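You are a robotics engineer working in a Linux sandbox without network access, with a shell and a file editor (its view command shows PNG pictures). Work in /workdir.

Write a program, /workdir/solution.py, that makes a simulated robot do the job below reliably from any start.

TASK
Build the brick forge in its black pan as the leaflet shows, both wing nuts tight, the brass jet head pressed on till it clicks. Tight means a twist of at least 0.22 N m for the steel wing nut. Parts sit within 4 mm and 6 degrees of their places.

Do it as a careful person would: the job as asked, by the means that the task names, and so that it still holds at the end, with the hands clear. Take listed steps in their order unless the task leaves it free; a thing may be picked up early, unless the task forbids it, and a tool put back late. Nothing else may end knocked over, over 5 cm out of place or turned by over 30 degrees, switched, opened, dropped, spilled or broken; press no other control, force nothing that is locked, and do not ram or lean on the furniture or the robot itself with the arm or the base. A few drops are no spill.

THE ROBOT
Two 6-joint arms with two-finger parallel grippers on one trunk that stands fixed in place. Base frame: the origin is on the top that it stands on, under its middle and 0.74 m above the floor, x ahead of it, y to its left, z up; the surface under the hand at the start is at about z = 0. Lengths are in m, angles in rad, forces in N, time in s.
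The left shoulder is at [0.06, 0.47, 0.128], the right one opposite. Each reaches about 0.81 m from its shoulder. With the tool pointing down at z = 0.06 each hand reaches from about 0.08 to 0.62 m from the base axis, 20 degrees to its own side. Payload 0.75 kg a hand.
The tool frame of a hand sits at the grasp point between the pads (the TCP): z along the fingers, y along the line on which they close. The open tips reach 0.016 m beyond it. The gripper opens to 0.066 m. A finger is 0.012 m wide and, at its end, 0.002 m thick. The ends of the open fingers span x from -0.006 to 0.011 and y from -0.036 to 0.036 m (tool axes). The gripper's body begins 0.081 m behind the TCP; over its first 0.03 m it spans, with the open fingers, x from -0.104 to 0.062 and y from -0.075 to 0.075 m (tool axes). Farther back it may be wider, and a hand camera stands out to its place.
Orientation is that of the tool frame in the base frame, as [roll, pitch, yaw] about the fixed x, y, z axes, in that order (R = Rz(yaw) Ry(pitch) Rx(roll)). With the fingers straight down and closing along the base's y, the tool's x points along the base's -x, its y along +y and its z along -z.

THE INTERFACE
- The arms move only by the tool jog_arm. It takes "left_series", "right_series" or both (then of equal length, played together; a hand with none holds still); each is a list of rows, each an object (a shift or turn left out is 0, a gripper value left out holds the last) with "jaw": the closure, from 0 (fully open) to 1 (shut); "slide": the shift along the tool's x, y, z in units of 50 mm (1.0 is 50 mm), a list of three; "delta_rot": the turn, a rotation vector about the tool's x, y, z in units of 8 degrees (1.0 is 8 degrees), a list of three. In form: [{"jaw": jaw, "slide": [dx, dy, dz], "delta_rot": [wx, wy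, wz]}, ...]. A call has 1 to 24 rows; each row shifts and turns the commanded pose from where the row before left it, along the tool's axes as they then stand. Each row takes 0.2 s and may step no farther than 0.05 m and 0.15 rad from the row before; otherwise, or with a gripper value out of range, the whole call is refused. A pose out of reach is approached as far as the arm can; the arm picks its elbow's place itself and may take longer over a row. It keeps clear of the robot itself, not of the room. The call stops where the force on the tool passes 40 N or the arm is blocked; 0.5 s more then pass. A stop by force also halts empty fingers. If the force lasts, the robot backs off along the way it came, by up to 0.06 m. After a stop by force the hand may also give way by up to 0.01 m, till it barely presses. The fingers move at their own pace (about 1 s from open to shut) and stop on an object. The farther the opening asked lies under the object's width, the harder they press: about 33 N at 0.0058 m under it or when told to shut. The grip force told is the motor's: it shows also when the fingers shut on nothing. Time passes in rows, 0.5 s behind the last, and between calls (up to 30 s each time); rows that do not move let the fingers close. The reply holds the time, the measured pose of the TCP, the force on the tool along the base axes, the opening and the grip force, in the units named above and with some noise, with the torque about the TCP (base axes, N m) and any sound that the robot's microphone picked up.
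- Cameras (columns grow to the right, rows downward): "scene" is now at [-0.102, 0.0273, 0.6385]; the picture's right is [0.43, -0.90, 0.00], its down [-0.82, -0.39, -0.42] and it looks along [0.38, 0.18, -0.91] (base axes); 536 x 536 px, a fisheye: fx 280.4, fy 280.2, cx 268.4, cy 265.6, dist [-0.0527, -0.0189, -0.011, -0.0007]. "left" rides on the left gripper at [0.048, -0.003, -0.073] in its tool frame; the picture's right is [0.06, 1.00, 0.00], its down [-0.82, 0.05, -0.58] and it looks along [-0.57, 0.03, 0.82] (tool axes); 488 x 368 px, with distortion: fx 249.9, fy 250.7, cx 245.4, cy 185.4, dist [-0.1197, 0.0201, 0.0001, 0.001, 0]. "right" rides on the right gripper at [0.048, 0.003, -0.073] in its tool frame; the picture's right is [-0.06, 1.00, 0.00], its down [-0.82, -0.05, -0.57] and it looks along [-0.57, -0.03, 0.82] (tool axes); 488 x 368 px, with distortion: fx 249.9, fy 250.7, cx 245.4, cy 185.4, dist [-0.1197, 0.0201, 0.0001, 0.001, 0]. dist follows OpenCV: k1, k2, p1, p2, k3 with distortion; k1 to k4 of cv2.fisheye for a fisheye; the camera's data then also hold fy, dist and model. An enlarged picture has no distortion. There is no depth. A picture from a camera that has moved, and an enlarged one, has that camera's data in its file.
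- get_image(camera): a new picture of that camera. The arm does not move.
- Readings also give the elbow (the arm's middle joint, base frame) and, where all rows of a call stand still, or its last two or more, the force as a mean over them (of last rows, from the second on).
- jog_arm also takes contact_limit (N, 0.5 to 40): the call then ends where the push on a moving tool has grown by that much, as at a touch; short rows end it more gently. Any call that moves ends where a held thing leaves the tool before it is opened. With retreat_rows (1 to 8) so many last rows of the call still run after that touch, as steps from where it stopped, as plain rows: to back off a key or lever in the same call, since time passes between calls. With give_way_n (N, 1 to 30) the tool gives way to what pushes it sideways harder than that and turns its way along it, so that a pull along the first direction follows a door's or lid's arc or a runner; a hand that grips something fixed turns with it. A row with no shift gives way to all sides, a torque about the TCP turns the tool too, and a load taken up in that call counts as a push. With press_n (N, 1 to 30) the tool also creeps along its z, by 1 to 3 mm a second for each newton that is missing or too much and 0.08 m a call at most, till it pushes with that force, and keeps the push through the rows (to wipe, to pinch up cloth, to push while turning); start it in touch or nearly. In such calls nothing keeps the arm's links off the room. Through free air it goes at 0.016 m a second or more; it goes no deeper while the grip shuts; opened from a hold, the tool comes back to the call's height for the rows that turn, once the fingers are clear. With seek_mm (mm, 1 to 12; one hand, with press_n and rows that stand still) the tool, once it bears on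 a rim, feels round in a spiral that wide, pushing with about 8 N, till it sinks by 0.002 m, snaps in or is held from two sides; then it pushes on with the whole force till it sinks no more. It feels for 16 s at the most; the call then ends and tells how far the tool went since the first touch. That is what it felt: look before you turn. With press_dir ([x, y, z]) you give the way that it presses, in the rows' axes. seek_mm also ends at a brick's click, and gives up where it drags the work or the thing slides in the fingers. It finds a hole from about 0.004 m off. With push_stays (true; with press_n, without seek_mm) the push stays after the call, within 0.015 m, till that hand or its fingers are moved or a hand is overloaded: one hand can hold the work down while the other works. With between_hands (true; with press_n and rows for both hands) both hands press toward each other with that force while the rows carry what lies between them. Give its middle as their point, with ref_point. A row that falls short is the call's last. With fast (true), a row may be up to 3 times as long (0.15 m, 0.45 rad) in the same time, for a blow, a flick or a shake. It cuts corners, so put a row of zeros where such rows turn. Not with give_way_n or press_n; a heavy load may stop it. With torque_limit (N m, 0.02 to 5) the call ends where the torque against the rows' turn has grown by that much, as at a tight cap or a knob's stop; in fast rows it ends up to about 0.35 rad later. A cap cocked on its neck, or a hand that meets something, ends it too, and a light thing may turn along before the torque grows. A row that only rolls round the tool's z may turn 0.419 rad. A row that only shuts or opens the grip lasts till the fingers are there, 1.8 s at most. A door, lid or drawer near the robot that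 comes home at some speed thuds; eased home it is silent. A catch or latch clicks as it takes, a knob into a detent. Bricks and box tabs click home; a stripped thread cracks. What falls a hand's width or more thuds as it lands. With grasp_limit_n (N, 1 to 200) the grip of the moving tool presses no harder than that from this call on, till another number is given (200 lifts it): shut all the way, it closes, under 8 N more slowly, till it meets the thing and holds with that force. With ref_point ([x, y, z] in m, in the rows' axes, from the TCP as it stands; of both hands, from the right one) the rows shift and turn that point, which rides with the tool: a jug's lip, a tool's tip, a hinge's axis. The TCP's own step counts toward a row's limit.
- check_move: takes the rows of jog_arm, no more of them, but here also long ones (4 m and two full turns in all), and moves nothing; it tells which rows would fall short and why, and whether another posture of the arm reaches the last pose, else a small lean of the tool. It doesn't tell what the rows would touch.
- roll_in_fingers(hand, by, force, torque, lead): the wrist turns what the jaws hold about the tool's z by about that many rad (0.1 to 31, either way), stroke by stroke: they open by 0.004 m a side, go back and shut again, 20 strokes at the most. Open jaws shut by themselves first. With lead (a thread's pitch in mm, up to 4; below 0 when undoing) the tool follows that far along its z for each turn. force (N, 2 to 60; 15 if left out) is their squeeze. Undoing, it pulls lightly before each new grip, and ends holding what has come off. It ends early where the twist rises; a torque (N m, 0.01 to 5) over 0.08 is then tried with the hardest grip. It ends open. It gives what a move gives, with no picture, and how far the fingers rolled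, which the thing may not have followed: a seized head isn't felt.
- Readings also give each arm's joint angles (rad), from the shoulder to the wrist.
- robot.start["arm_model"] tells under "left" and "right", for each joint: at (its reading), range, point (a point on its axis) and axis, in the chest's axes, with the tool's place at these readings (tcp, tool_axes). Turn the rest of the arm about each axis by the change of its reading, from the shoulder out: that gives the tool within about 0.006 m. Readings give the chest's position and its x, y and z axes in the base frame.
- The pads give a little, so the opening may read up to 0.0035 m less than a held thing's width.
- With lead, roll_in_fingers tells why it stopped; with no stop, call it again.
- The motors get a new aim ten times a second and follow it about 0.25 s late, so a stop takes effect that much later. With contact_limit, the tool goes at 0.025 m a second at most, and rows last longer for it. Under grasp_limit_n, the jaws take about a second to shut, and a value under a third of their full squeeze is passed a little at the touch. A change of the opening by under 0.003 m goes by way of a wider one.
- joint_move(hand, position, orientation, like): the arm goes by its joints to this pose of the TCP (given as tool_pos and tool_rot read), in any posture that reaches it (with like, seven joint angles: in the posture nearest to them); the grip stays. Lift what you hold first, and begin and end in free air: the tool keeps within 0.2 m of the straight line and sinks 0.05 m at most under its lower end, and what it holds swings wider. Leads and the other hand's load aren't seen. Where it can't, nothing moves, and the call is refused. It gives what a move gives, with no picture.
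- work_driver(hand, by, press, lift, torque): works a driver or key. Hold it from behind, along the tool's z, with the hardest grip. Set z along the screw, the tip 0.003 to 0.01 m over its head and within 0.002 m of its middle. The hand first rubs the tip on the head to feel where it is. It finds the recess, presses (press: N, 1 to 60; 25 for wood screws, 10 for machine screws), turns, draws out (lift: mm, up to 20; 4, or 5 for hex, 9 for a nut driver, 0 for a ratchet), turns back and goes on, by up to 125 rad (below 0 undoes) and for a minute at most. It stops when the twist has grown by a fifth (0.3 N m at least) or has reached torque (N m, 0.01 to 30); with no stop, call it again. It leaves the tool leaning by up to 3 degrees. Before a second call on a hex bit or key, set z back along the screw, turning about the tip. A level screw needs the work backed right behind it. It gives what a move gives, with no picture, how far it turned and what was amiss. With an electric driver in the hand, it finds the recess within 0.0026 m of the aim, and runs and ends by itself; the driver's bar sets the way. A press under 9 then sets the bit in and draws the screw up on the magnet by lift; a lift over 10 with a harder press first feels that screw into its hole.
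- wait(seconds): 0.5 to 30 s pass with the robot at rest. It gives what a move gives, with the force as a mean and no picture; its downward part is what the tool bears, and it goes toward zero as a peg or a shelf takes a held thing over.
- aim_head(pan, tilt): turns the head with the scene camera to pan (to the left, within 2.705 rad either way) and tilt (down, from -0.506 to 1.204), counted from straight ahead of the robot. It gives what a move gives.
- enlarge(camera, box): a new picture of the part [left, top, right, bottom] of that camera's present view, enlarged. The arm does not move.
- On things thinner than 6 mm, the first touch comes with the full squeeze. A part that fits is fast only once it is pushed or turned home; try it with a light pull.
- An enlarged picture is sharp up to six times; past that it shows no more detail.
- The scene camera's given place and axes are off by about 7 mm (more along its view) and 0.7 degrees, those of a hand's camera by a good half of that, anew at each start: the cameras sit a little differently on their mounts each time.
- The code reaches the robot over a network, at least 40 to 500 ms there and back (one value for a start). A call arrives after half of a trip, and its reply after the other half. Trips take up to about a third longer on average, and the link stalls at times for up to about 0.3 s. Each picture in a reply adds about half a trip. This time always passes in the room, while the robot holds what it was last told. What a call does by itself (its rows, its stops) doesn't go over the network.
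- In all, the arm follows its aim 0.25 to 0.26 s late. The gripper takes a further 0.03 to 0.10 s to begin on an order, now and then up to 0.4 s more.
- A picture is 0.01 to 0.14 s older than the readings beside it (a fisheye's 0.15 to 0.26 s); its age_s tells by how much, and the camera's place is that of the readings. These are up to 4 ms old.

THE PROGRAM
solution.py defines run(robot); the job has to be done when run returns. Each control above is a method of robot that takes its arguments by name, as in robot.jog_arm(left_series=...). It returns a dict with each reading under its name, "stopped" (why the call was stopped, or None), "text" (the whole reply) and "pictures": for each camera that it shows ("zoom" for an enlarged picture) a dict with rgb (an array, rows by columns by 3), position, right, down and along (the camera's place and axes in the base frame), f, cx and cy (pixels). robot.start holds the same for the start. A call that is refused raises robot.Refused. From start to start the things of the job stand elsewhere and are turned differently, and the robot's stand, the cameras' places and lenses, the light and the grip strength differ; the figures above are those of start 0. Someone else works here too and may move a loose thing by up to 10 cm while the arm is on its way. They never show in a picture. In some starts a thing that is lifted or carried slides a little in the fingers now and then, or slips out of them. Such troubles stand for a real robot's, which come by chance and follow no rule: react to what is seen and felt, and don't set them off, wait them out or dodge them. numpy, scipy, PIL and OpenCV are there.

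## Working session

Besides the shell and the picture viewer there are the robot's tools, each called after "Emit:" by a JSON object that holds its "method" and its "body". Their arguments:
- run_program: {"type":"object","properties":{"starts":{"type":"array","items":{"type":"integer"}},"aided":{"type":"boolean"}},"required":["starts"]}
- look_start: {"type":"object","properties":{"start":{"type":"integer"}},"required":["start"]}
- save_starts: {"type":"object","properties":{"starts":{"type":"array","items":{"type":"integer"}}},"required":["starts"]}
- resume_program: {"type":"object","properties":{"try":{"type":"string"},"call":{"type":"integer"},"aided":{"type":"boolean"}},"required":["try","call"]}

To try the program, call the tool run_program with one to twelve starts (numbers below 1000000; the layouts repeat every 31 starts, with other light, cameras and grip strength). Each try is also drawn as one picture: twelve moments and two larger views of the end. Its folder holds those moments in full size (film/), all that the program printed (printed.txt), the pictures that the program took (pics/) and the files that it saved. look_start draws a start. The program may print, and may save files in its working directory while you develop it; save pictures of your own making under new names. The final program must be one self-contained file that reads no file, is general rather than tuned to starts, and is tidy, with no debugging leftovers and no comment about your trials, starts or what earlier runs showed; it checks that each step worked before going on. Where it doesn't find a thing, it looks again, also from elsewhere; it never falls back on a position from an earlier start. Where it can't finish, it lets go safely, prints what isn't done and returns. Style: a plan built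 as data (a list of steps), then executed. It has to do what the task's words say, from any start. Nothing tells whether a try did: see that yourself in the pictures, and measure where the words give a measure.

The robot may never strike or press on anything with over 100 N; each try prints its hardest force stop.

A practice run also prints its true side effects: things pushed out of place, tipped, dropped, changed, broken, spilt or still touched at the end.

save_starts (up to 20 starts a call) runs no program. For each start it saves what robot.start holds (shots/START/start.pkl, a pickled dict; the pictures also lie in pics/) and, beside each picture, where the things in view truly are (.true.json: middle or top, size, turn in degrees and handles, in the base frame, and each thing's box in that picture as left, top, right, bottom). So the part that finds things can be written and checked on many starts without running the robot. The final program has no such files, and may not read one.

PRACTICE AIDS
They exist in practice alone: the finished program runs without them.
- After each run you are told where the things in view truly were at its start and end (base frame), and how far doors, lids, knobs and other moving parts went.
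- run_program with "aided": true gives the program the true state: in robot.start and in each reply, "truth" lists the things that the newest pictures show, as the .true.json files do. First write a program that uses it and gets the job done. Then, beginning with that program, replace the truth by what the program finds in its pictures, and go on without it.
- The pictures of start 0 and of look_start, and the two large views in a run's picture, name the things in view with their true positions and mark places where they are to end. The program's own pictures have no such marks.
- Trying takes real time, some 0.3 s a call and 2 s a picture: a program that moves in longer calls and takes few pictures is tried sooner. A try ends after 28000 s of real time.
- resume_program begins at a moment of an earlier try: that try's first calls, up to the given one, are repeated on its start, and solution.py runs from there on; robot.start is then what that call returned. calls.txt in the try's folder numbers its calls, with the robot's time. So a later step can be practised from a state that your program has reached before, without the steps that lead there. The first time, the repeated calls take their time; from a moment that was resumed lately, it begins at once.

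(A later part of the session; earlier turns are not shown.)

View /tmp/a.png

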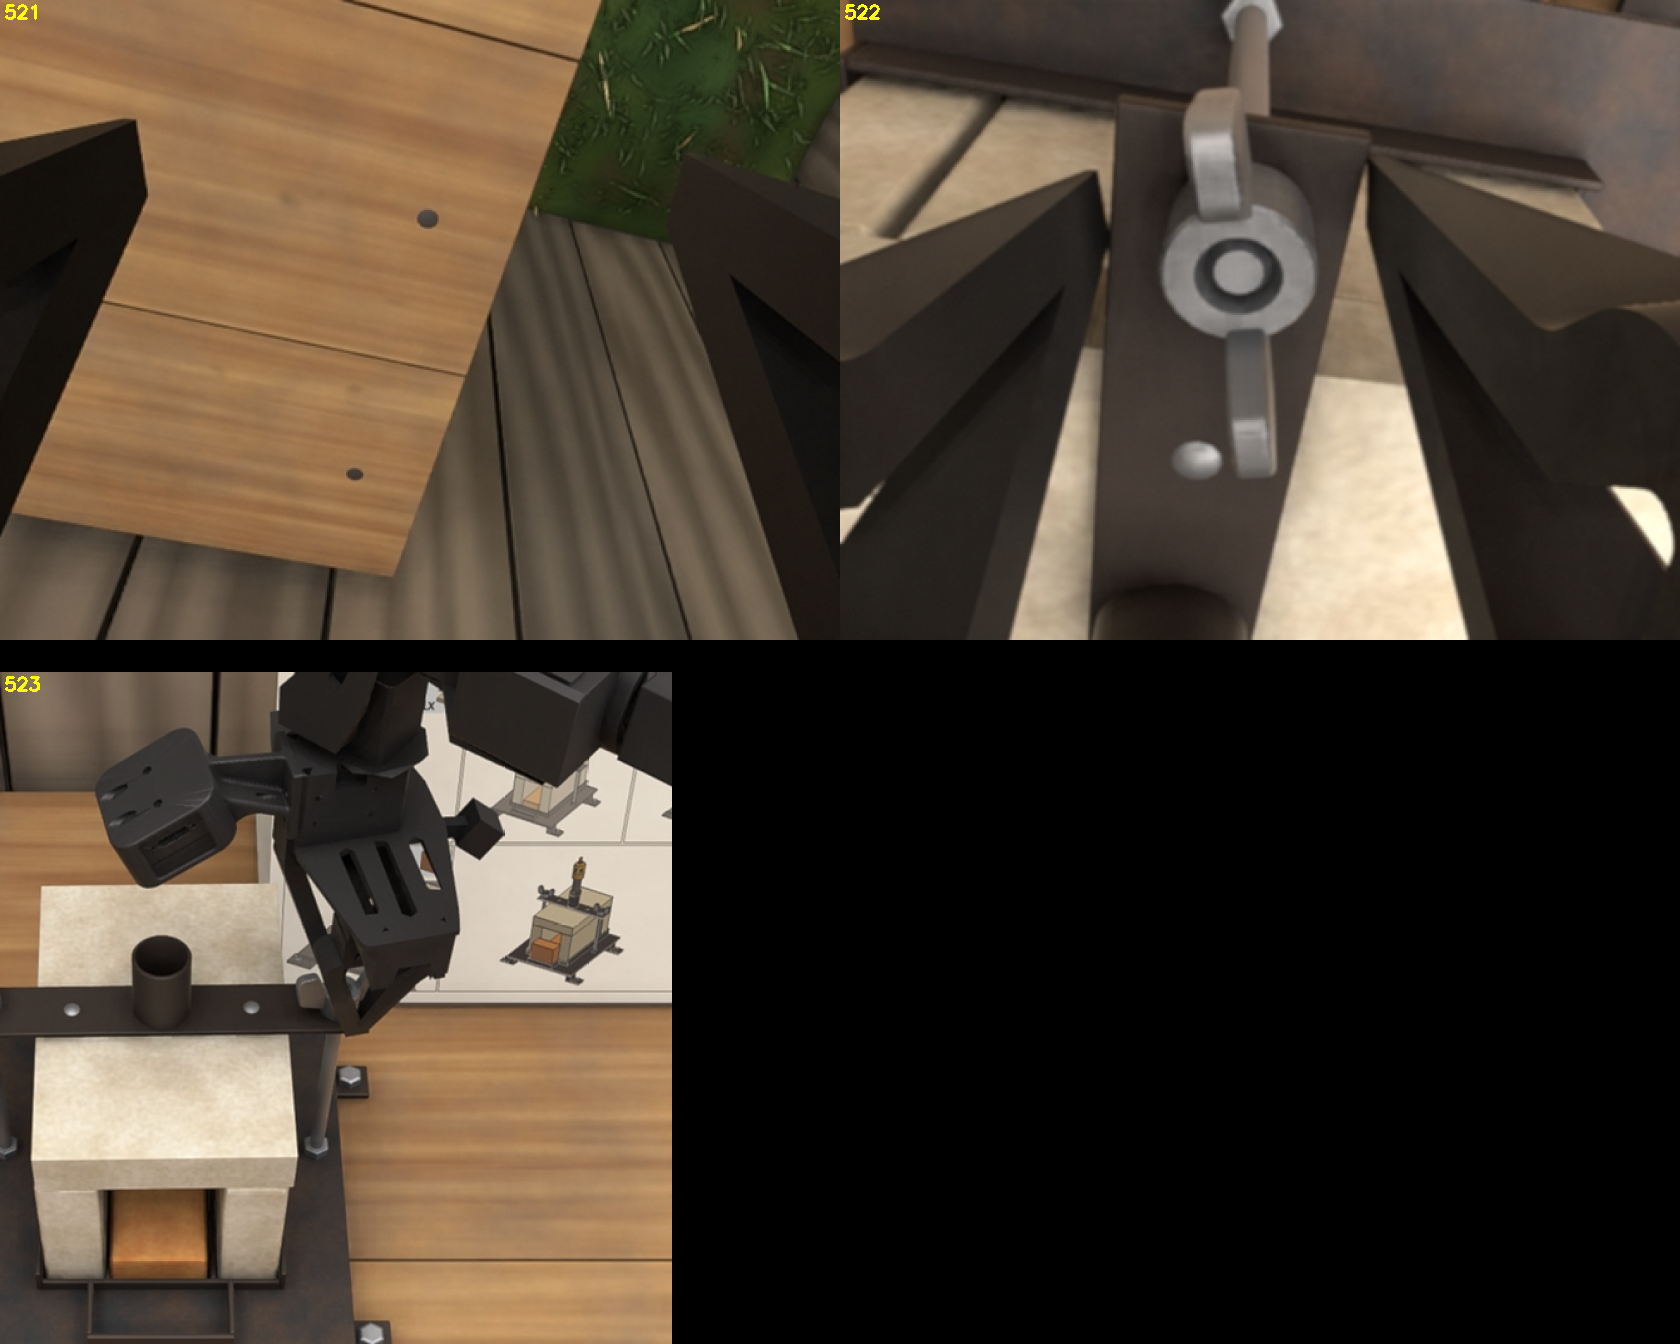

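```bash
cd /workdir && cat src/p1*.py; cat src/p5*.py
```

```text
# ---------------------------------------------------------------- shapes

COLOURS = dict(wood=(190, 135, 80), orange=(228, 140, 62), white=(215, 200, 172), black=(62, 54, 50),
               steel=(160, 158, 160), brass=(190, 135, 25), iron=(74, 60, 52), hole=(30, 24, 20),
               plank=(165, 120, 80), finger=(32, 28, 25), paper=(170, 165, 160), room=(110, 100, 88))


def features(rgb):
    """Brightness and two colour ratios on a log scale, so that steps do not depend on exposure."""
    log = np.log(np.asarray(rgb, np.float32) + 12)
    r, g, b = log[..., 0], log[..., 1], log[..., 2]
    return np.stack([(r + g + b) / 3, 1.5 * (r - b), 2.0 * (r - g)], -1)


class Solid:
    """A convex piece.  Without a colour it only hides things; weight is the trust in its edges."""

    def __init__(self, points, colour=None, weight=1.0, rounding=0.0, radius=None):
        points = np.asarray(points, float)
        hull = ConvexHull(points)
        faces = hull.equations
        self.paint, self.colour = colour, features(COLOURS[colour]) if colour else np.full(3, np.nan)
        self.weight, self.rounding, self.radius = weight if colour else 0.0, rounding, radius
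        self.matt = colour != 'brass'       # highlights hide the creases of a shiny piece
        self.planes = faces[np.unique(np.round(faces, 5) + 0.0, axis=0, return_index=True)[1]]
        self.triangles = points[hull.simplices]
        i, k = np.nonzero(hull.neighbors > np.arange(len(faces))[:, None])
        n1, n2 = faces[i, :3], faces[hull.neighbors[i, k], :3]
        edges = np.stack([self.triangles[i, (k + 1) % 3], self.triangles[i, (k + 2) % 3], n1, n2])
        self.edges = edges[:, (n1 * n2).sum(1) < 0.9999]
        self.middle, self.half = (points.max(0) + points.min(0)) / 2, np.ptp(points, axis=0) / 2
        self.reach = np.linalg.norm(points - self.middle, axis=1).max()

    def hit(self, origin, rays):
        """Indices of the rays that meet the solid, their lengths and the normals met."""
        c = self.middle - origin
        k = np.flatnonzero(c @ c - (rays @ c) ** 2 < self.reach ** 2)
        slope = rays[k] @ self.planes[:, :3].T
        t = -(self.planes[:, :3] @ origin + self.planes[:, 3]) / np.where(slope == 0, 1e-12, slope)
        entries = np.where(slope < 0, t, -np.inf)
        near = entries.max(1)
        ok = (near > 0) & (near < np.where(slope >= 0, t, np.inf).min(1))
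        return k[ok], near[ok], self.planes[entries[ok].argmax(1), :3]

    def gap(self, points):
        """Distance of points (one a column) from the solid, never overstated; below zero inside it."""
        d = np.abs(points - self.middle[:, None])
        d = np.array([np.hypot(d[0], d[1]) - self.radius, d[2] - self.half[2]]) if self.radius else d - self.half[:, None]
        outline = np.linalg.norm(np.maximum(d, 0), axis=0) + np.minimum(d.max(0), 0)
        return outline if self.radius else np.maximum(outline, (self.planes[:, :3] @ points + self.planes[:, 3:]).max(0))

    def skin(self, step):
        points = []
        for a, b, c in self.triangles:
            n = int(np.linalg.norm([a - b, b - c, c - a], axis=1).max() / step * 1.5) + 1
            u, v = np.nonzero(np.add.outer(np.arange(n + 1), np.arange(n + 1)) <= n)
            points.append(a + np.outer(u / n, b - a) + np.outer(v / n, c - a))
        points = np.vstack([self.edges[0], self.edges[1]] + points)
        return points[np.unique(np.round(points / step), axis=0, return_index=True)[1]]


def box(xs, ys, zs, *look, **options):
    return Solid(list(itertools.product(xs, ys, zs)), *look, **options)


def lathe(profile, colour=None, weight=1.0, at=(0, 0), sides=24, phase=0.0):
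    angles = phase + np.arange(sides) * 2 * np.pi / sides
    points = [(at[0] + r * np.cos(a), at[1] + r * np.sin(a), z) for r, z in profile for a in angles]
    return Solid(points, colour, weight, radius=max(r for r, _ in profile))


def cylinder(r, z0, z1, *look, **options):
    return lathe([(r, z0), (r, z1)], *look, **options)


def slices(*levels):
    return [(x, y, z) for z, xs, ys in levels for x in xs for y in ys]


def brick(sx, sy, sz, colour):
    levels = ((0.0015, 0), (0.0003, 0.004), (0.0003, sz))
    corners = [(a * (sx / 2 - inset), b * (sy / 2 - inset), z) for inset, z in levels for a in (-1, 1) for b in (-1, 1)]
    return [Solid(corners, colour, rounding=0.0017)]


FLOOR_Z = 0.028     # top of the pan's plate
ROOF_Z = 0.113      # top of the walls
STRAP_Z = 0.0255    # top of the roof's strap over the roof's underside
COLLAR_Z = 0.061
ROD_Y, ROD_Z = 0.089, 0.1515
PITCH = 0.00125
FLANGE_Z, TUBE_Z = 0.052, 0.115
HUB_R, HUB_Z = 0.0093, 0.0132


def pan_shape():
    """The pan; its origin is on the table between the rods and its x points to the back."""
    def rim(xs, ys, top):
        return box(xs, ys, (FLOOR_Z, top), 'black', 0.3)

    solids = [box((-0.1346, 0.097), (-0.104, 0.104), (FLOOR_Z - 0.003, FLOOR_Z), 'black'),
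              rim((0.093, 0.096), (-0.0674, 0.0674), 0.0432), rim((-0.0955, -0.0925), (-0.0674, 0.0674), 0.0355),
              rim((-0.132, -0.129), (-0.0395, 0.0395), 0.038)]
    for s in (-1, 1):
        solids += [lathe([(0.004, FLOOR_Z), (0.004, ROD_Z - 0.001), (0.003, ROD_Z)], 'steel', at=(0, s * ROD_Y), sides=16),
                   cylinder(0.0068, FLOOR_Z, FLOOR_Z + 0.006, 'steel', 0.4, at=(0, s * ROD_Y), sides=6, phase=np.pi / 2),
                   rim((-0.0955, 0.096), (s * 0.0644, s * 0.0674), 0.0432),
                   rim((-0.0925, 0.0588), (s * 0.0275, s * 0.0305), 0.0315),
                   rim((-0.132, -0.0955), (s * 0.0365, s * 0.0395), 0.038)]
        for x in (-0.1113, 0.0737):
            solids += [box((x - 0.0123, x + 0.0123), (s * 0.08, s * 0.1282), (0, 0.0028), 'black'),
                       cylinder(0.0068, 0.0028, 0.0088, 'steel', 0.4, at=(x, s * 0.1163), sides=6)]
    return solids


def nut_shape():
    wing = [(0.008, 0.0035), (0.0213, 0.0085), (0.0236, 0.0225), (0.0215, 0.025), (0.0145, 0.025), (0.008, HUB_Z)]
    return [cylinder(HUB_R, 0, HUB_Z, 'steel'), cylinder(0.0053, HUB_Z, HUB_Z + 1e-4, 'hole')] + [
        Solid([(s * x, y, z) for x, z in wing for y in (-0.00225, 0.00225)], 'steel') for s in (-1, 1)]


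SHAPES = dict(
    pan=pan_shape(),
    tile=brick(0.15, 0.0514, 0.0247, 'orange'),
    back=brick(0.126, 0.0314, 0.0847, 'white'),
    wall=brick(0.15, 0.0314, 0.0847, 'white'),
    door=brick(0.07, 0.0314, 0.0547, 'orange'),
    roof=[box((-0.0915, 0.0915), (-0.0627, 0.0627), (0, 0.025), 'white', rounding=0.0005),
          box((-0.0163, 0.0163), (-0.1035, 0.1035), (0.0225, STRAP_Z), 'iron'),
          cylinder(0.0142, STRAP_Z, COLLAR_Z, 'iron')],
    nut=nut_shape(),
    tube=[lathe([(0.0095, 0), (0.0104, 0.002), (0.0104, TUBE_Z - 0.0032), (0.009, TUBE_Z)], 'iron'),
          cylinder(0.0145, FLANGE_Z, 0.0585, 'iron')],
    jet=[lathe([(0.0144, 0), (0.015, 0.0006), (0.0148, 0.033), (0.013, 0.0368), (0.0048, 0.0388)], 'brass'),
         lathe([(0.0048, 0.038), (0.0048, 0.0435), (0.0034, 0.0448)], 'brass'), cylinder(0.0034, 0.044, 0.054, 'brass')],
    leaflet=[Solid(slices((0, (-0.095, -0.093), (-0.21, 0.21)), (0.265, (0.056, 0.058), (-0.21, 0.21))), 'paper'),
             box((-0.093, 0.0965), (-0.21, 0.21), (0, 0.002), 'paper')])

SHOULDERS = dict(left=np.array([0.06, 0.47, 0.128]), right=np.array([0.06, -0.47, 0.128]))
OTHER = dict(left='right', right='left')
# The bench, its holder for the tube and the wall behind it, in the frame of the pan, which is bolted to the bench.
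TABLE = [box((-0.46, 0.34), (-0.6, 0.6), (-0.03, 0), 'wood', 0)]
HOLDER = [box((-0.176, -0.129), (-0.441, -0.271), (0, 0.006), 'plank'), box((-0.176, -0.129), (-0.441, -0.392), (0.006, 0.04), 'iron')]
SHED = [box((0.36, 0.4), (-0.7, 0.7), (0, 1))]
TRUNK = [cylinder(0.06, 0, 0.03, sides=8), Solid(slices((0, (-0.03, 0.035), (-0.03, 0.03)), (0.4, (-0.14, -0.08), (-0.03, 0.03))))]
TRUNK += [cylinder(r, 0, top, at=p[:2], sides=8) for p in SHOULDERS.values() for r, top in ((0.115, 0.025), (0.075, 0.16))]
TRUNK += [box((x - 0.21, x), (y - 0.06, y + 0.06), (0, 0.085)) for x, y, _ in SHOULDERS.values()]


def finger_shape(s):
    """One finger in the tool's axes, with its pad at y = 0."""
    tip = (0.016, (-0.003, 0.009), (0, s * 0.001))
    middle = (-0.032, (-0.025, 0.020), (s * 0.004, s * 0.025))
    root = (-0.055, (-0.032, 0.028), (s * 0.008, s * 0.028))
    carriage = (-0.075, (-0.03, 0.026), (s * 0.008, s * 0.04))
    return [Solid(slices(tip, middle), 'finger'), Solid(slices(middle, root)), Solid(slices(root, carriage))]


def tip_shape(s):
    """The exact outline of an open finger's end, and a collar that hides where it is cut off."""
    ys = s * (OPEN / 2 + np.array([(0, 0.001), (0, 0.014), (-0.001, 0.015)]))
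    return [Solid(slices((0.016, (-0.0012, 0.0087), ys[0]), (-0.01, (-0.0056, 0.0135), ys[1])), 'finger'),
            box((-0.0066, 0.0145), ys[2], (-0.011, -0.009))]


OPEN = 0.066
FINGERS = {s: finger_shape(s) for s in (-1, 1)}
TIPS = tip_shape(-1) + tip_shape(1)
PALM = [box((-0.026, 0.018), (-0.076, 0.076), (-0.102, -0.071)), box((-0.042, 0.022), (-0.032, 0.032), (-0.22, -0.1)),
        box((-0.12, -0.035), (-0.03, 0.03), (-0.15, -0.095))]
LENS = [box((0.018, 0.061), (-0.014, 0.014), (-0.09, -0.066))]
LINK = [box((-0.035, 0.035), (-0.045, 0.045), (-0.02, 0.32))]


def skin(solids, step):
    return np.vstack([solid.skin(step) for solid in solids])


FINGER_SKINS = {s: skin(FINGERS[s], 0.007) for s in FINGERS}
PALM_SKIN = skin(PALM + LENS, 0.016)
SKINS = {kind: skin(solids, 0.01) for kind, solids in SHAPES.items() if kind not in ('pan', 'leaflet')}


def finger_points(opening):
    return np.vstack([points + s * opening / 2 * Y for s, points in FINGER_SKINS.items()])


def lying(kind, R):
    """Pose of a part that is turned by R and lies on the table with its middle over the origin."""
    points = apply(R, SKINS[kind])
    return pose(p=-np.r_[(points.max(0) + points.min(0))[:2] / 2, points[:, 2].min()]) @ R


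# The ways in which a part may rest so that it can be gripped; the first is upright.
ON_END, ON_SIDE = turn(Y, np.pi / 2), turn(X, np.pi / 2)
FALLS = dict(door=[ON_END, ON_SIDE], tube=[ON_END], jet=[ON_END],
             nut=[turn(Y, pitch * DEG) @ turn(Z, roll * DEG) for pitch, roll in ((90, 74), (90, 106), (121, 90))])
RESTS = {kind: [np.eye(4)] + [lying(kind, R) for R in FALLS.get(kind, [])] for kind in SHAPES}
# Further ways in which a part may lie after a fall: its tilts about its x and about its y (degrees).
ASKEW = {kind: [lying(kind, turn(axis, angle * DEG)) for axis, angles in zip((X, Y), tilts) for angle in angles]
         for kind, tilts in dict(tile=((30,), (15,)), back=((90, 25, 55), (15,)), wall=((90, 25, 55), (15,)), roof=((15,), (15,)),
                                 door=((25, 60), (25, 60)), tube=((), (70, 110)), jet=(), nut=()).items()}


def attitude(kind, T):
    """The number of the rest that a part at T is nearest to."""
    return int(np.argmax([rest[2, :3] @ T[2, :3] for rest in RESTS[kind]]))


def ground(kind, T):
    """The frame under the middle of a part at T that is level if the part lies in one of its rests."""
    return T @ inv(RESTS[kind][attitude(kind, T)])


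# ---------------------------------------------------------------- clearance and routes

DOWN = turn(Y, np.pi)
MARGINS = 0.032, 0.022, 0.015, 0.01     # a route keeps the widest of these that the arm's reach allows


def tool_pose(p, yaw=0.0, lean=0.0):
    """Fingers down and closing across the heading yaw; a lean above zero points them along that heading."""
    return pose(p=p) @ turn(Z, yaw) @ turn(Y, -lean) @ DOWN


def within_reach(side, Ts):
    q = backward(side, Ts)
    return ((q > LIMITS[0]) & (q < LIMITS[1])).all(-1)


def over_table(Ts, opening, slack=0.001):
    fingers, palm = (Ts[:, 2, :3] @ points.T + Ts[:, 2, 3:] for points in (finger_points(opening), PALM_SKIN))
    return (fingers.min(1) > -slack) & (palm.min(1) > 0.01)


def eased(side, Ts):
    """The tool poses, where need be leaned away from the shoulder by the least angle that brings them within reach."""
    outward = unit((Ts[..., :3, 3] - SHOULDERS[side]) * (1, 1, 0))
    result, due = Ts, ~within_reach(side, Ts)
    for lean in np.arange(1, 9) * 1.5 * DEG if due.any() else ():
        leaned = pose(rot(lean * np.cross(outward, Z)) @ Ts[..., :3, :3], Ts[..., :3, 3])
        helps = due & within_reach(side, leaned)
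        result, due = np.where(helps[..., None, None], leaned, result), due & ~helps
    return result


def line(A, B, step=0.02, swing=0.1):
    """Poses from A (left out) straight to B."""
    shift_by, turn_by = B[:3, 3] - A[:3, 3], rotvec(B[:3, :3] @ A[:3, :3].T)
    count = int(max(np.linalg.norm(shift_by) / step, np.linalg.norm(turn_by) / swing)) + 1
    u = np.arange(1, count + 1)[:, None] / count
    return pose(rot(u * turn_by) @ A[:3, :3], A[:3, 3] + u * shift_by)


def clearance(Ts, points, obstacles, horizon=0.03):
    """For each pose, the least gap between the points carried with it and the obstacles."""
    gaps, middle = np.full((len(Ts), len(points)), horizon), points.mean(0)
    reach = np.linalg.norm(points - middle, axis=1).max() + horizon
    for T, solids in obstacles:
        local = inv(T) @ Ts
        low = np.min([solid.middle - solid.half for solid in solids], 0)[:, None] - horizon
        high = np.max([solid.middle + solid.half for solid in solids], 0)[:, None] + horizon
        centres = (local[:, :3, :3] @ middle + local[:, :3, 3]).T
        near = np.flatnonzero(np.linalg.norm(centres - centres.clip(low, high), axis=0) < reach)
        cloud = local[near, :3, :3] @ points.T + local[near, :3, 3:]
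        i, j = np.nonzero(((cloud > low) & (cloud < high)).all(1))
        cloud = np.ascontiguousarray(cloud[i, :, j].T)
        for solid in solids if len(i) else ():
            k = np.flatnonzero((np.abs(cloud - solid.middle[:, None]) < solid.half[:, None] + horizon).all(0))
            gaps[near[i[k]], j[k]] = np.minimum(gaps[near[i[k]], j[k]], solid.gap(cloud[:, k]))
    return gaps.min(1)


class Terrain:
    """Height of what stands on the table, widened by a margin."""

    CELL, CORNER, CELLS = 0.003, np.array([-0.3, -0.81]), (400, 540)

    def __init__(self, obstacles, margin):
        heights = np.zeros(self.CELLS, np.float32)
        for T, solids in obstacles:
            for solid in solids:
                cells = self.cells(apply(T, solid.edges[:2].reshape(-1, 3)))
                i, j = np.mgrid[tuple(slice(a, b + 1) for a, b in zip(cells.min(0), cells.max(0)))].reshape(2, -1)
                planes = solid.planes @ inv(T)
                upward = np.where(np.abs(planes[:, 2]) < 1e-6, 1e-6, planes[:, 2])
                levels = (0.002 - (np.c_[i, j] * self.CELL + self.CORNER) @ planes[:, :2].T - planes[:, 3]) / upward
                top, bottom = levels[:, upward > 0].min(1), levels[:, upward < 0].max(1)
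                heights[i, j] = np.maximum(heights[i, j], np.where(top > bottom, top - 0.002, 0))
        width = 2 * round(margin / self.CELL) + 1
        self.heights = cv2.dilate(heights, cv2.getStructuringElement(cv2.MORPH_ELLIPSE, (width, width)))

    def cells(self, points):
        return np.rint((points[..., :2] - self.CORNER) / self.CELL).astype(int).clip(0, np.array(self.CELLS) - 1)

    def headroom(self, Ts, points):
        """For each pose, how far the points carried with it could sink before they touch."""
        cloud = apply(Ts, points)
        cells = self.cells(cloud)
        return (cloud[..., 2] - self.heights[cells[..., 0], cells[..., 1]]).min(-1)


def to_polar(side, T):
    """The wrist's bearing, distance and height from the shoulder; the tool's yaw from that bearing, its lean and roll."""
    x, y, z = T[:3, 3] - HAND * T[:3, 2] - SHOULDERS[side]
    yaw, pitch, roll = Rotation.from_matrix((T @ DOWN)[:3, :3]).as_euler('ZYX')
    return np.array([np.arctan2(y, x), np.hypot(x, y), z, wrap(yaw - np.arctan2(y, x)), pitch, roll])


def from_polar(side, v):
    bearing, distance, z, yaw, pitch, roll = v.T
    wrist = SHOULDERS[side] + np.c_[distance * np.cos(bearing), distance * np.sin(bearing), z]
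    return pose(Rotation.from_euler('ZYX', np.c_[yaw + bearing, pitch, roll]).as_matrix(), wrist) @ DOWN @ shift(z=HAND)


def routes(side, A, B, points, terrain, margin, cruise=0.0, detours=60):
    """Yields ever better routes that lead the points from A to B over the terrain: three legs of tool poses each.

    The legs go up, across and down.  The way across is the direct one or a detour, and height costs extra.
    It keeps the points at least at the height cruise where the arm can reach that high.
    With the least margin, the tool may also lean on the way to stay within reach.
    """
    a, b = to_polar(side, A), to_polar(side, B)
    scale, random, best = np.array([0.45, 1, 0, 0.12, 0.25, 0.25]), np.random.default_rng(0), np.inf
    for attempt in range(detours + 1):
        share = np.sort(random.uniform(0.1, 0.9, (attempt and 1 + attempt % 2, 1)), 0)
        vias = a + share * (b - a)
        vias[:, :2] += random.normal(0, (0.15, 0.07), (len(vias), 2))
        vias[:, 3] += random.normal(0, 0.3, len(vias)) * (b[3] - a[3])
        corners = [a, *vias, b]
        v = np.vstack([a] + [np.linspace(p, q, int(np.linalg.norm((q - p) * scale) / 0.012) + 2)[1:]
                             for p, q in zip(corners, corners[1:])])
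        if len(v) > best or v[:, 1].min() < 0.12:
            continue
        v[:, 2] = 0
        Ts = from_polar(side, v)
        ground = -apply(Ts, points)[..., 2].min(1)
        ceiling = np.sqrt(np.maximum(0.597 ** 2 - v[:, 1] ** 2, 0))
        need = np.maximum(margin - terrain.headroom(Ts, points), np.minimum(ground + cruise, ceiling))
        need[[0, -1]] = np.maximum(need[[0, -1]], (a[2], b[2]))
        steps = np.arange(len(v))
        v[:, 2] = (need - 0.012 * np.maximum(np.abs(steps[:, None] - steps) - 1, 0)).max(1)
        hull = np.minimum(np.maximum.accumulate(v[:, 2]), np.maximum.accumulate(v[::-1, 2])[::-1])
        v[:, 2] = np.maximum(need, np.minimum(hull, ceiling))
        Ts = from_polar(side, v)
        cost = len(v) + (0 if cruise else np.sum(v[:, 2] - ground) / 0.05)
        if margin == MARGINS[-1] and cost < best and not within_reach(side, Ts).all():
            Ts = eased(side, Ts)
            cost += 100 if terrain.headroom(Ts, points).min() > margin / 2 else np.inf
        if cost < best and within_reach(side, Ts).all() and np.abs(np.diff(backward(side, Ts), axis=0)).max() < 1:
            best = cost
            yield [line(A, Ts[0]), Ts[1:], line(Ts[-1], B)]
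```

```bash
cd /workdir && cat dev/harness.py; cat dev/ed.py; grep -n "def tool_pose" -A6 src/*.py; grep -n "def line" -A12 src/p0*.py; nproc
```

```text
"""wraps the robot for logging; saves overlays and job states"""
import sys; sys.path.insert(0,'/workdir/dev')
from dv import *
import builtins, traceback
class Log:
    f=None; n=0; t=0; recs=[]
def log(*a):
    if Log.f is None: Log.f=open('log.txt','w')
    builtins.print('[%d %.0f]'%(Log.n,Log.t),*a,file=Log.f,flush=True)
sol.print=log
class Wrap:
    def __init__(s,robot): s._r=robot; s.start=robot.start; s.Refused=robot.Refused; s.truth=robot.start.get('truth')
    def __getattr__(s,name):
        f=getattr(s._r,name)
        def g(**k):
            r=f(**k); Log.n+=1; Log.t=r.get('time_s',Log.t)
            if r.get('truth'): s.truth=r['truth']
            if r.get('stopped'): log('STOPPED',r['stopped'])
            Log.recs.append((Log.n,name,k,{a:b for a,b in r.items() if a!='pictures'}))
            for ln in r['text'].split('\n'):
                if any(w in ln.lower() for w in ('sound','heard','click','thud','crack','short')): log('TEXT',ln[:200])
            return r
        return g
MM=np.r_[[1e3]*3,[1/DEG]*3]
def patch(save=True):
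    study=Job.study
    def study2(s,view,names,*a,**k):
        w=s.world
        if save: snapshot(s,view,names)
        fits=study(s,view,names,*a,**k)
        log('look',view.camera,*['| %s %.2f/%d %s'%(n,f.share,f.count,(f.motion*MM).round(1).tolist() if f.share>.3 and np.abs(f.motion*MM).max()>1 else '') for n,f in fits.items()],vs_truth(s,names[-1]) if names[-1]!='pan' else '')
        if save and names[-1]!='pan': cv2.imwrite('v%04d.jpg'%Log.n,overlay(w,view,names,hands=False)[...,::-1])
        return fits
    Job.study=study2
    follow=Arm.follow; Log.moves=[]
    def follow2(s,qs,free=True,**k):
        q0=s.q.copy(); r=follow(s,qs,free,**k)
        Log.moves.append(dict(n=Log.n,side=s.side,q0=q0,aim=np.array(qs)[-1],q=s.q.copy(),cmd=s.command.copy(),way=s.way.copy(),load=s.load,free=free,stop=r,bias=s.bias.copy(),rows=len(qs)))
        e=untwist(inv(pose(p=forward(s.side,s.q)[-1][:3,3]))@forward(s.side,qs[-1])[-1]@inv(pose(forward(s.side,s.q)[-1][:3,:3])))*MM
        log('  mv',s.side,len(qs),'err',e.round(1).tolist(),'F',s.force.tolist(),'' if free else 'contact'); return r
    Arm.follow=follow2
def snapshot(job,view,names):
    r=job.robot; attach(job,None); rgb=view.rgb; lens=job.lens; job.lens={k:v for k,v in lens.items() if k!='rgb'}
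    view.rgb=cv2.imencode('.jpg',rgb,[cv2.IMWRITE_JPEG_QUALITY,98,cv2.IMWRITE_JPEG_SAMPLING_FACTOR,cv2.IMWRITE_JPEG_SAMPLING_FACTOR_444])[1]
    pickle.dump((job,view,names),open('s%04d.pkl'%Log.n,'wb')); view.rgb=rgb; attach(job,r)
def snap(run,n):
    job,view,names=pickle.load(open(min(glob.glob('/workdir/runs/%s*'%run),key=len)+'/s%04d.pkl'%n,'rb')); view.rgb=cv2.imdecode(view.rgb,1); view.T=job.world.at(view.camera); return job,view,names
def checkpoint(job,tag):
    r=job.robot; attach(job,None)
    pickle.dump((job,Log.n),open('state_%s.pkl'%tag,'wb')); attach(job,r); log('CHECKPOINT',tag)
def attach(job,r):
    job.robot=job.world.robot=r
    for a in job.arms.values(): a.robot=r; a.reply={k:v for k,v in a.reply.items() if k!='pictures'}
def restore(path,r):
    job,Log.n=pickle.load(open(path,'rb')); attach(job,r); return job
def guarded(f):
    def run(robot):
        t=time.process_time(); t0=time.strftime('%H:%M:%S')
        try: f(Wrap(robot))
        except SystemError: pass
        except Exception: log(traceback.format_exc()); builtins.print(traceback.format_exc()[-600:])
        pickle.dump((Log.recs,getattr(Log,'moves',None)),open('recs.pkl','wb')); builtins.print('cpu %.0f sim %.0f calls %d wall %s-%s'%(time.process_time()-t,Log.t,Log.n,t0,time.strftime('%H:%M:%S')))
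    return run
def aided_start(robot):
    job=Job(robot); w=job.world
    put_truth(w,robot.start['truth'])
    return job

def full(resume=None,stop=None):
    """the whole program with a log; resume=(run,tag) goes on from a checkpoint"""
    patch(); carry=sol.carry_out
    def carry2(job,step):
        if stop is not None and len(job.done)>=stop: raise SystemError('stop')
        log('STEP',step.title)
        try: carry(job,step)
        except Trouble as e:
            if 'tighten' not in step.title: raise
            sol.print('FAILED',e); job.done.append(None); job.recover()
        checkpoint(job,len(job.done))
        t=job.done[-1]
        if t: o=job.offset(t); log('OFFSET',t.name,(o[0]*1e3).round(1).tolist(),(o[1]/DEG).round(1).tolist(),job.turned)
    sol.carry_out=carry2
    pick=Job.pick
    def pick2(s,t):
        log('PICK',t.name,t.side,'cost %.1f lean %.0f open %.3f'%(t.cost,np.arcsin(t.tool[2,0])/DEG,t.opening),'at',s.world.at(t.name)[:3,3].round(3).tolist(),'%.0f'%(heading(s.world.at(t.name))/DEG)); return pick(s,t)
    Job.pick=pick2
    drag=Job.drag
    def drag2(s,t):
        log('PICK DRAG',t.name,t.side,'cost %.1f'%t.cost,'at',s.world.at(t.name)[:3,3].round(3).tolist()); return drag(s,t)
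    Job.drag=drag2
    def pr(*a): log('PRINT',*a); builtins.print('[%d]'%Log.n,*a)
    sol.print=pr
    def go(robot):
        if not resume: return sol.run(robot)
        job=restore(min(glob.glob('/workdir/runs/%s*'%resume[0]),key=len)+'/state_%s.pkl'%resume[1],robot)
        for a in job.arms.values(): a.read(robot.start)
        job.frames={s:(0,0,488,368) for s in job.arms}
        for step in sol.PLAN[len(job.done):]: sol.carry_out(job,step)
        for side in job.arms: job.park(side)
    return guarded(go)
def vs_truth(job,name):
    tr=getattr(job.robot,'truth',None)
    c=[t for t in tr or [] if t['name'] in KIND and KIND[t['name']][0]==PARTS[name]]
    if not c or name not in job.world.poses: return ''
    pts=apply(job.world.at(name),np.vstack([s.edges[0] for s in SHAPES[PARTS[name]]])); loc=np.vstack([s.edges[0] for s in SHAPES[PARTS[name]]])
    mid=apply(job.world.at(name),(loc.max(0)+loc.min(0))/2); t=min(c,key=lambda t:np.linalg.norm(mid-t['centre']))
    return ' TRUE d%s tilt %s/%.0f'%(((mid-t['centre'])*1e3).round().astype(int).tolist(),t['tilt'],tilt(job.world.at(name))/DEG)
_recs={}
def rundir(run): return min(glob.glob('/workdir/runs/%s*'%run),key=len)
def recs(run):
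    if run not in _recs: _recs[run]=pickle.load(open(rundir(run)+'/recs.pkl','rb'))[0]
    return _recs[run]
def pic(run,n):
    """the View of the enlarge call n"""
    es=[r for r in recs(run) if r[1]=='enlarge']; k=[r[0] for r in es].index(n)
    f=sorted(glob.glob(rundir(run)+'/pics/*_zoom.png'),key=lambda f:int(os.path.basename(f).split('_')[0]))[k]
    p=json.load(open(f[:-3]+'json')); p['rgb']=cv2.imread(f)[...,::-1].copy(); return View(es[k][2]['camera'],p)
p0,p1,p2,p3,p4,p5,p6,p7,p8=sorted(__import__('glob').glob('/workdir/src/p[0-8]*.py'))
def sub(f,a,b,n=1):
    s=open(f).read(); assert s.count(a)==n,(f,a[:80],s.count(a)); open(f,'w').write(s.replace(a,b))
def between(f,a,b,new):
    """replaces from the start of a up to (not including) b"""
    s=open(f).read(); assert s.count(a)==1,(f,a,s.count(a)); i=s.index(a); j=s.index(b,i+1) if b else len(s); open(f,'w').write(s[:i]+new+s[j:])
src/p5_route.py:7:def tool_pose(p, yaw=0.0, lean=0.0):
src/p5_route.py-8-    """Fingers down and closing across the heading yaw; a lean above zero points them along that heading."""
src/p5_route.py-9-    return pose(p=p) @ turn(Z, yaw) @ turn(Y, -lean) @ DOWN
src/p5_route.py-10-
src/p5_route.py-11-
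src/p5_route.py-12-def within_reach(side, Ts):
src/p5_route.py-13-    q = backward(side, Ts)
2
```

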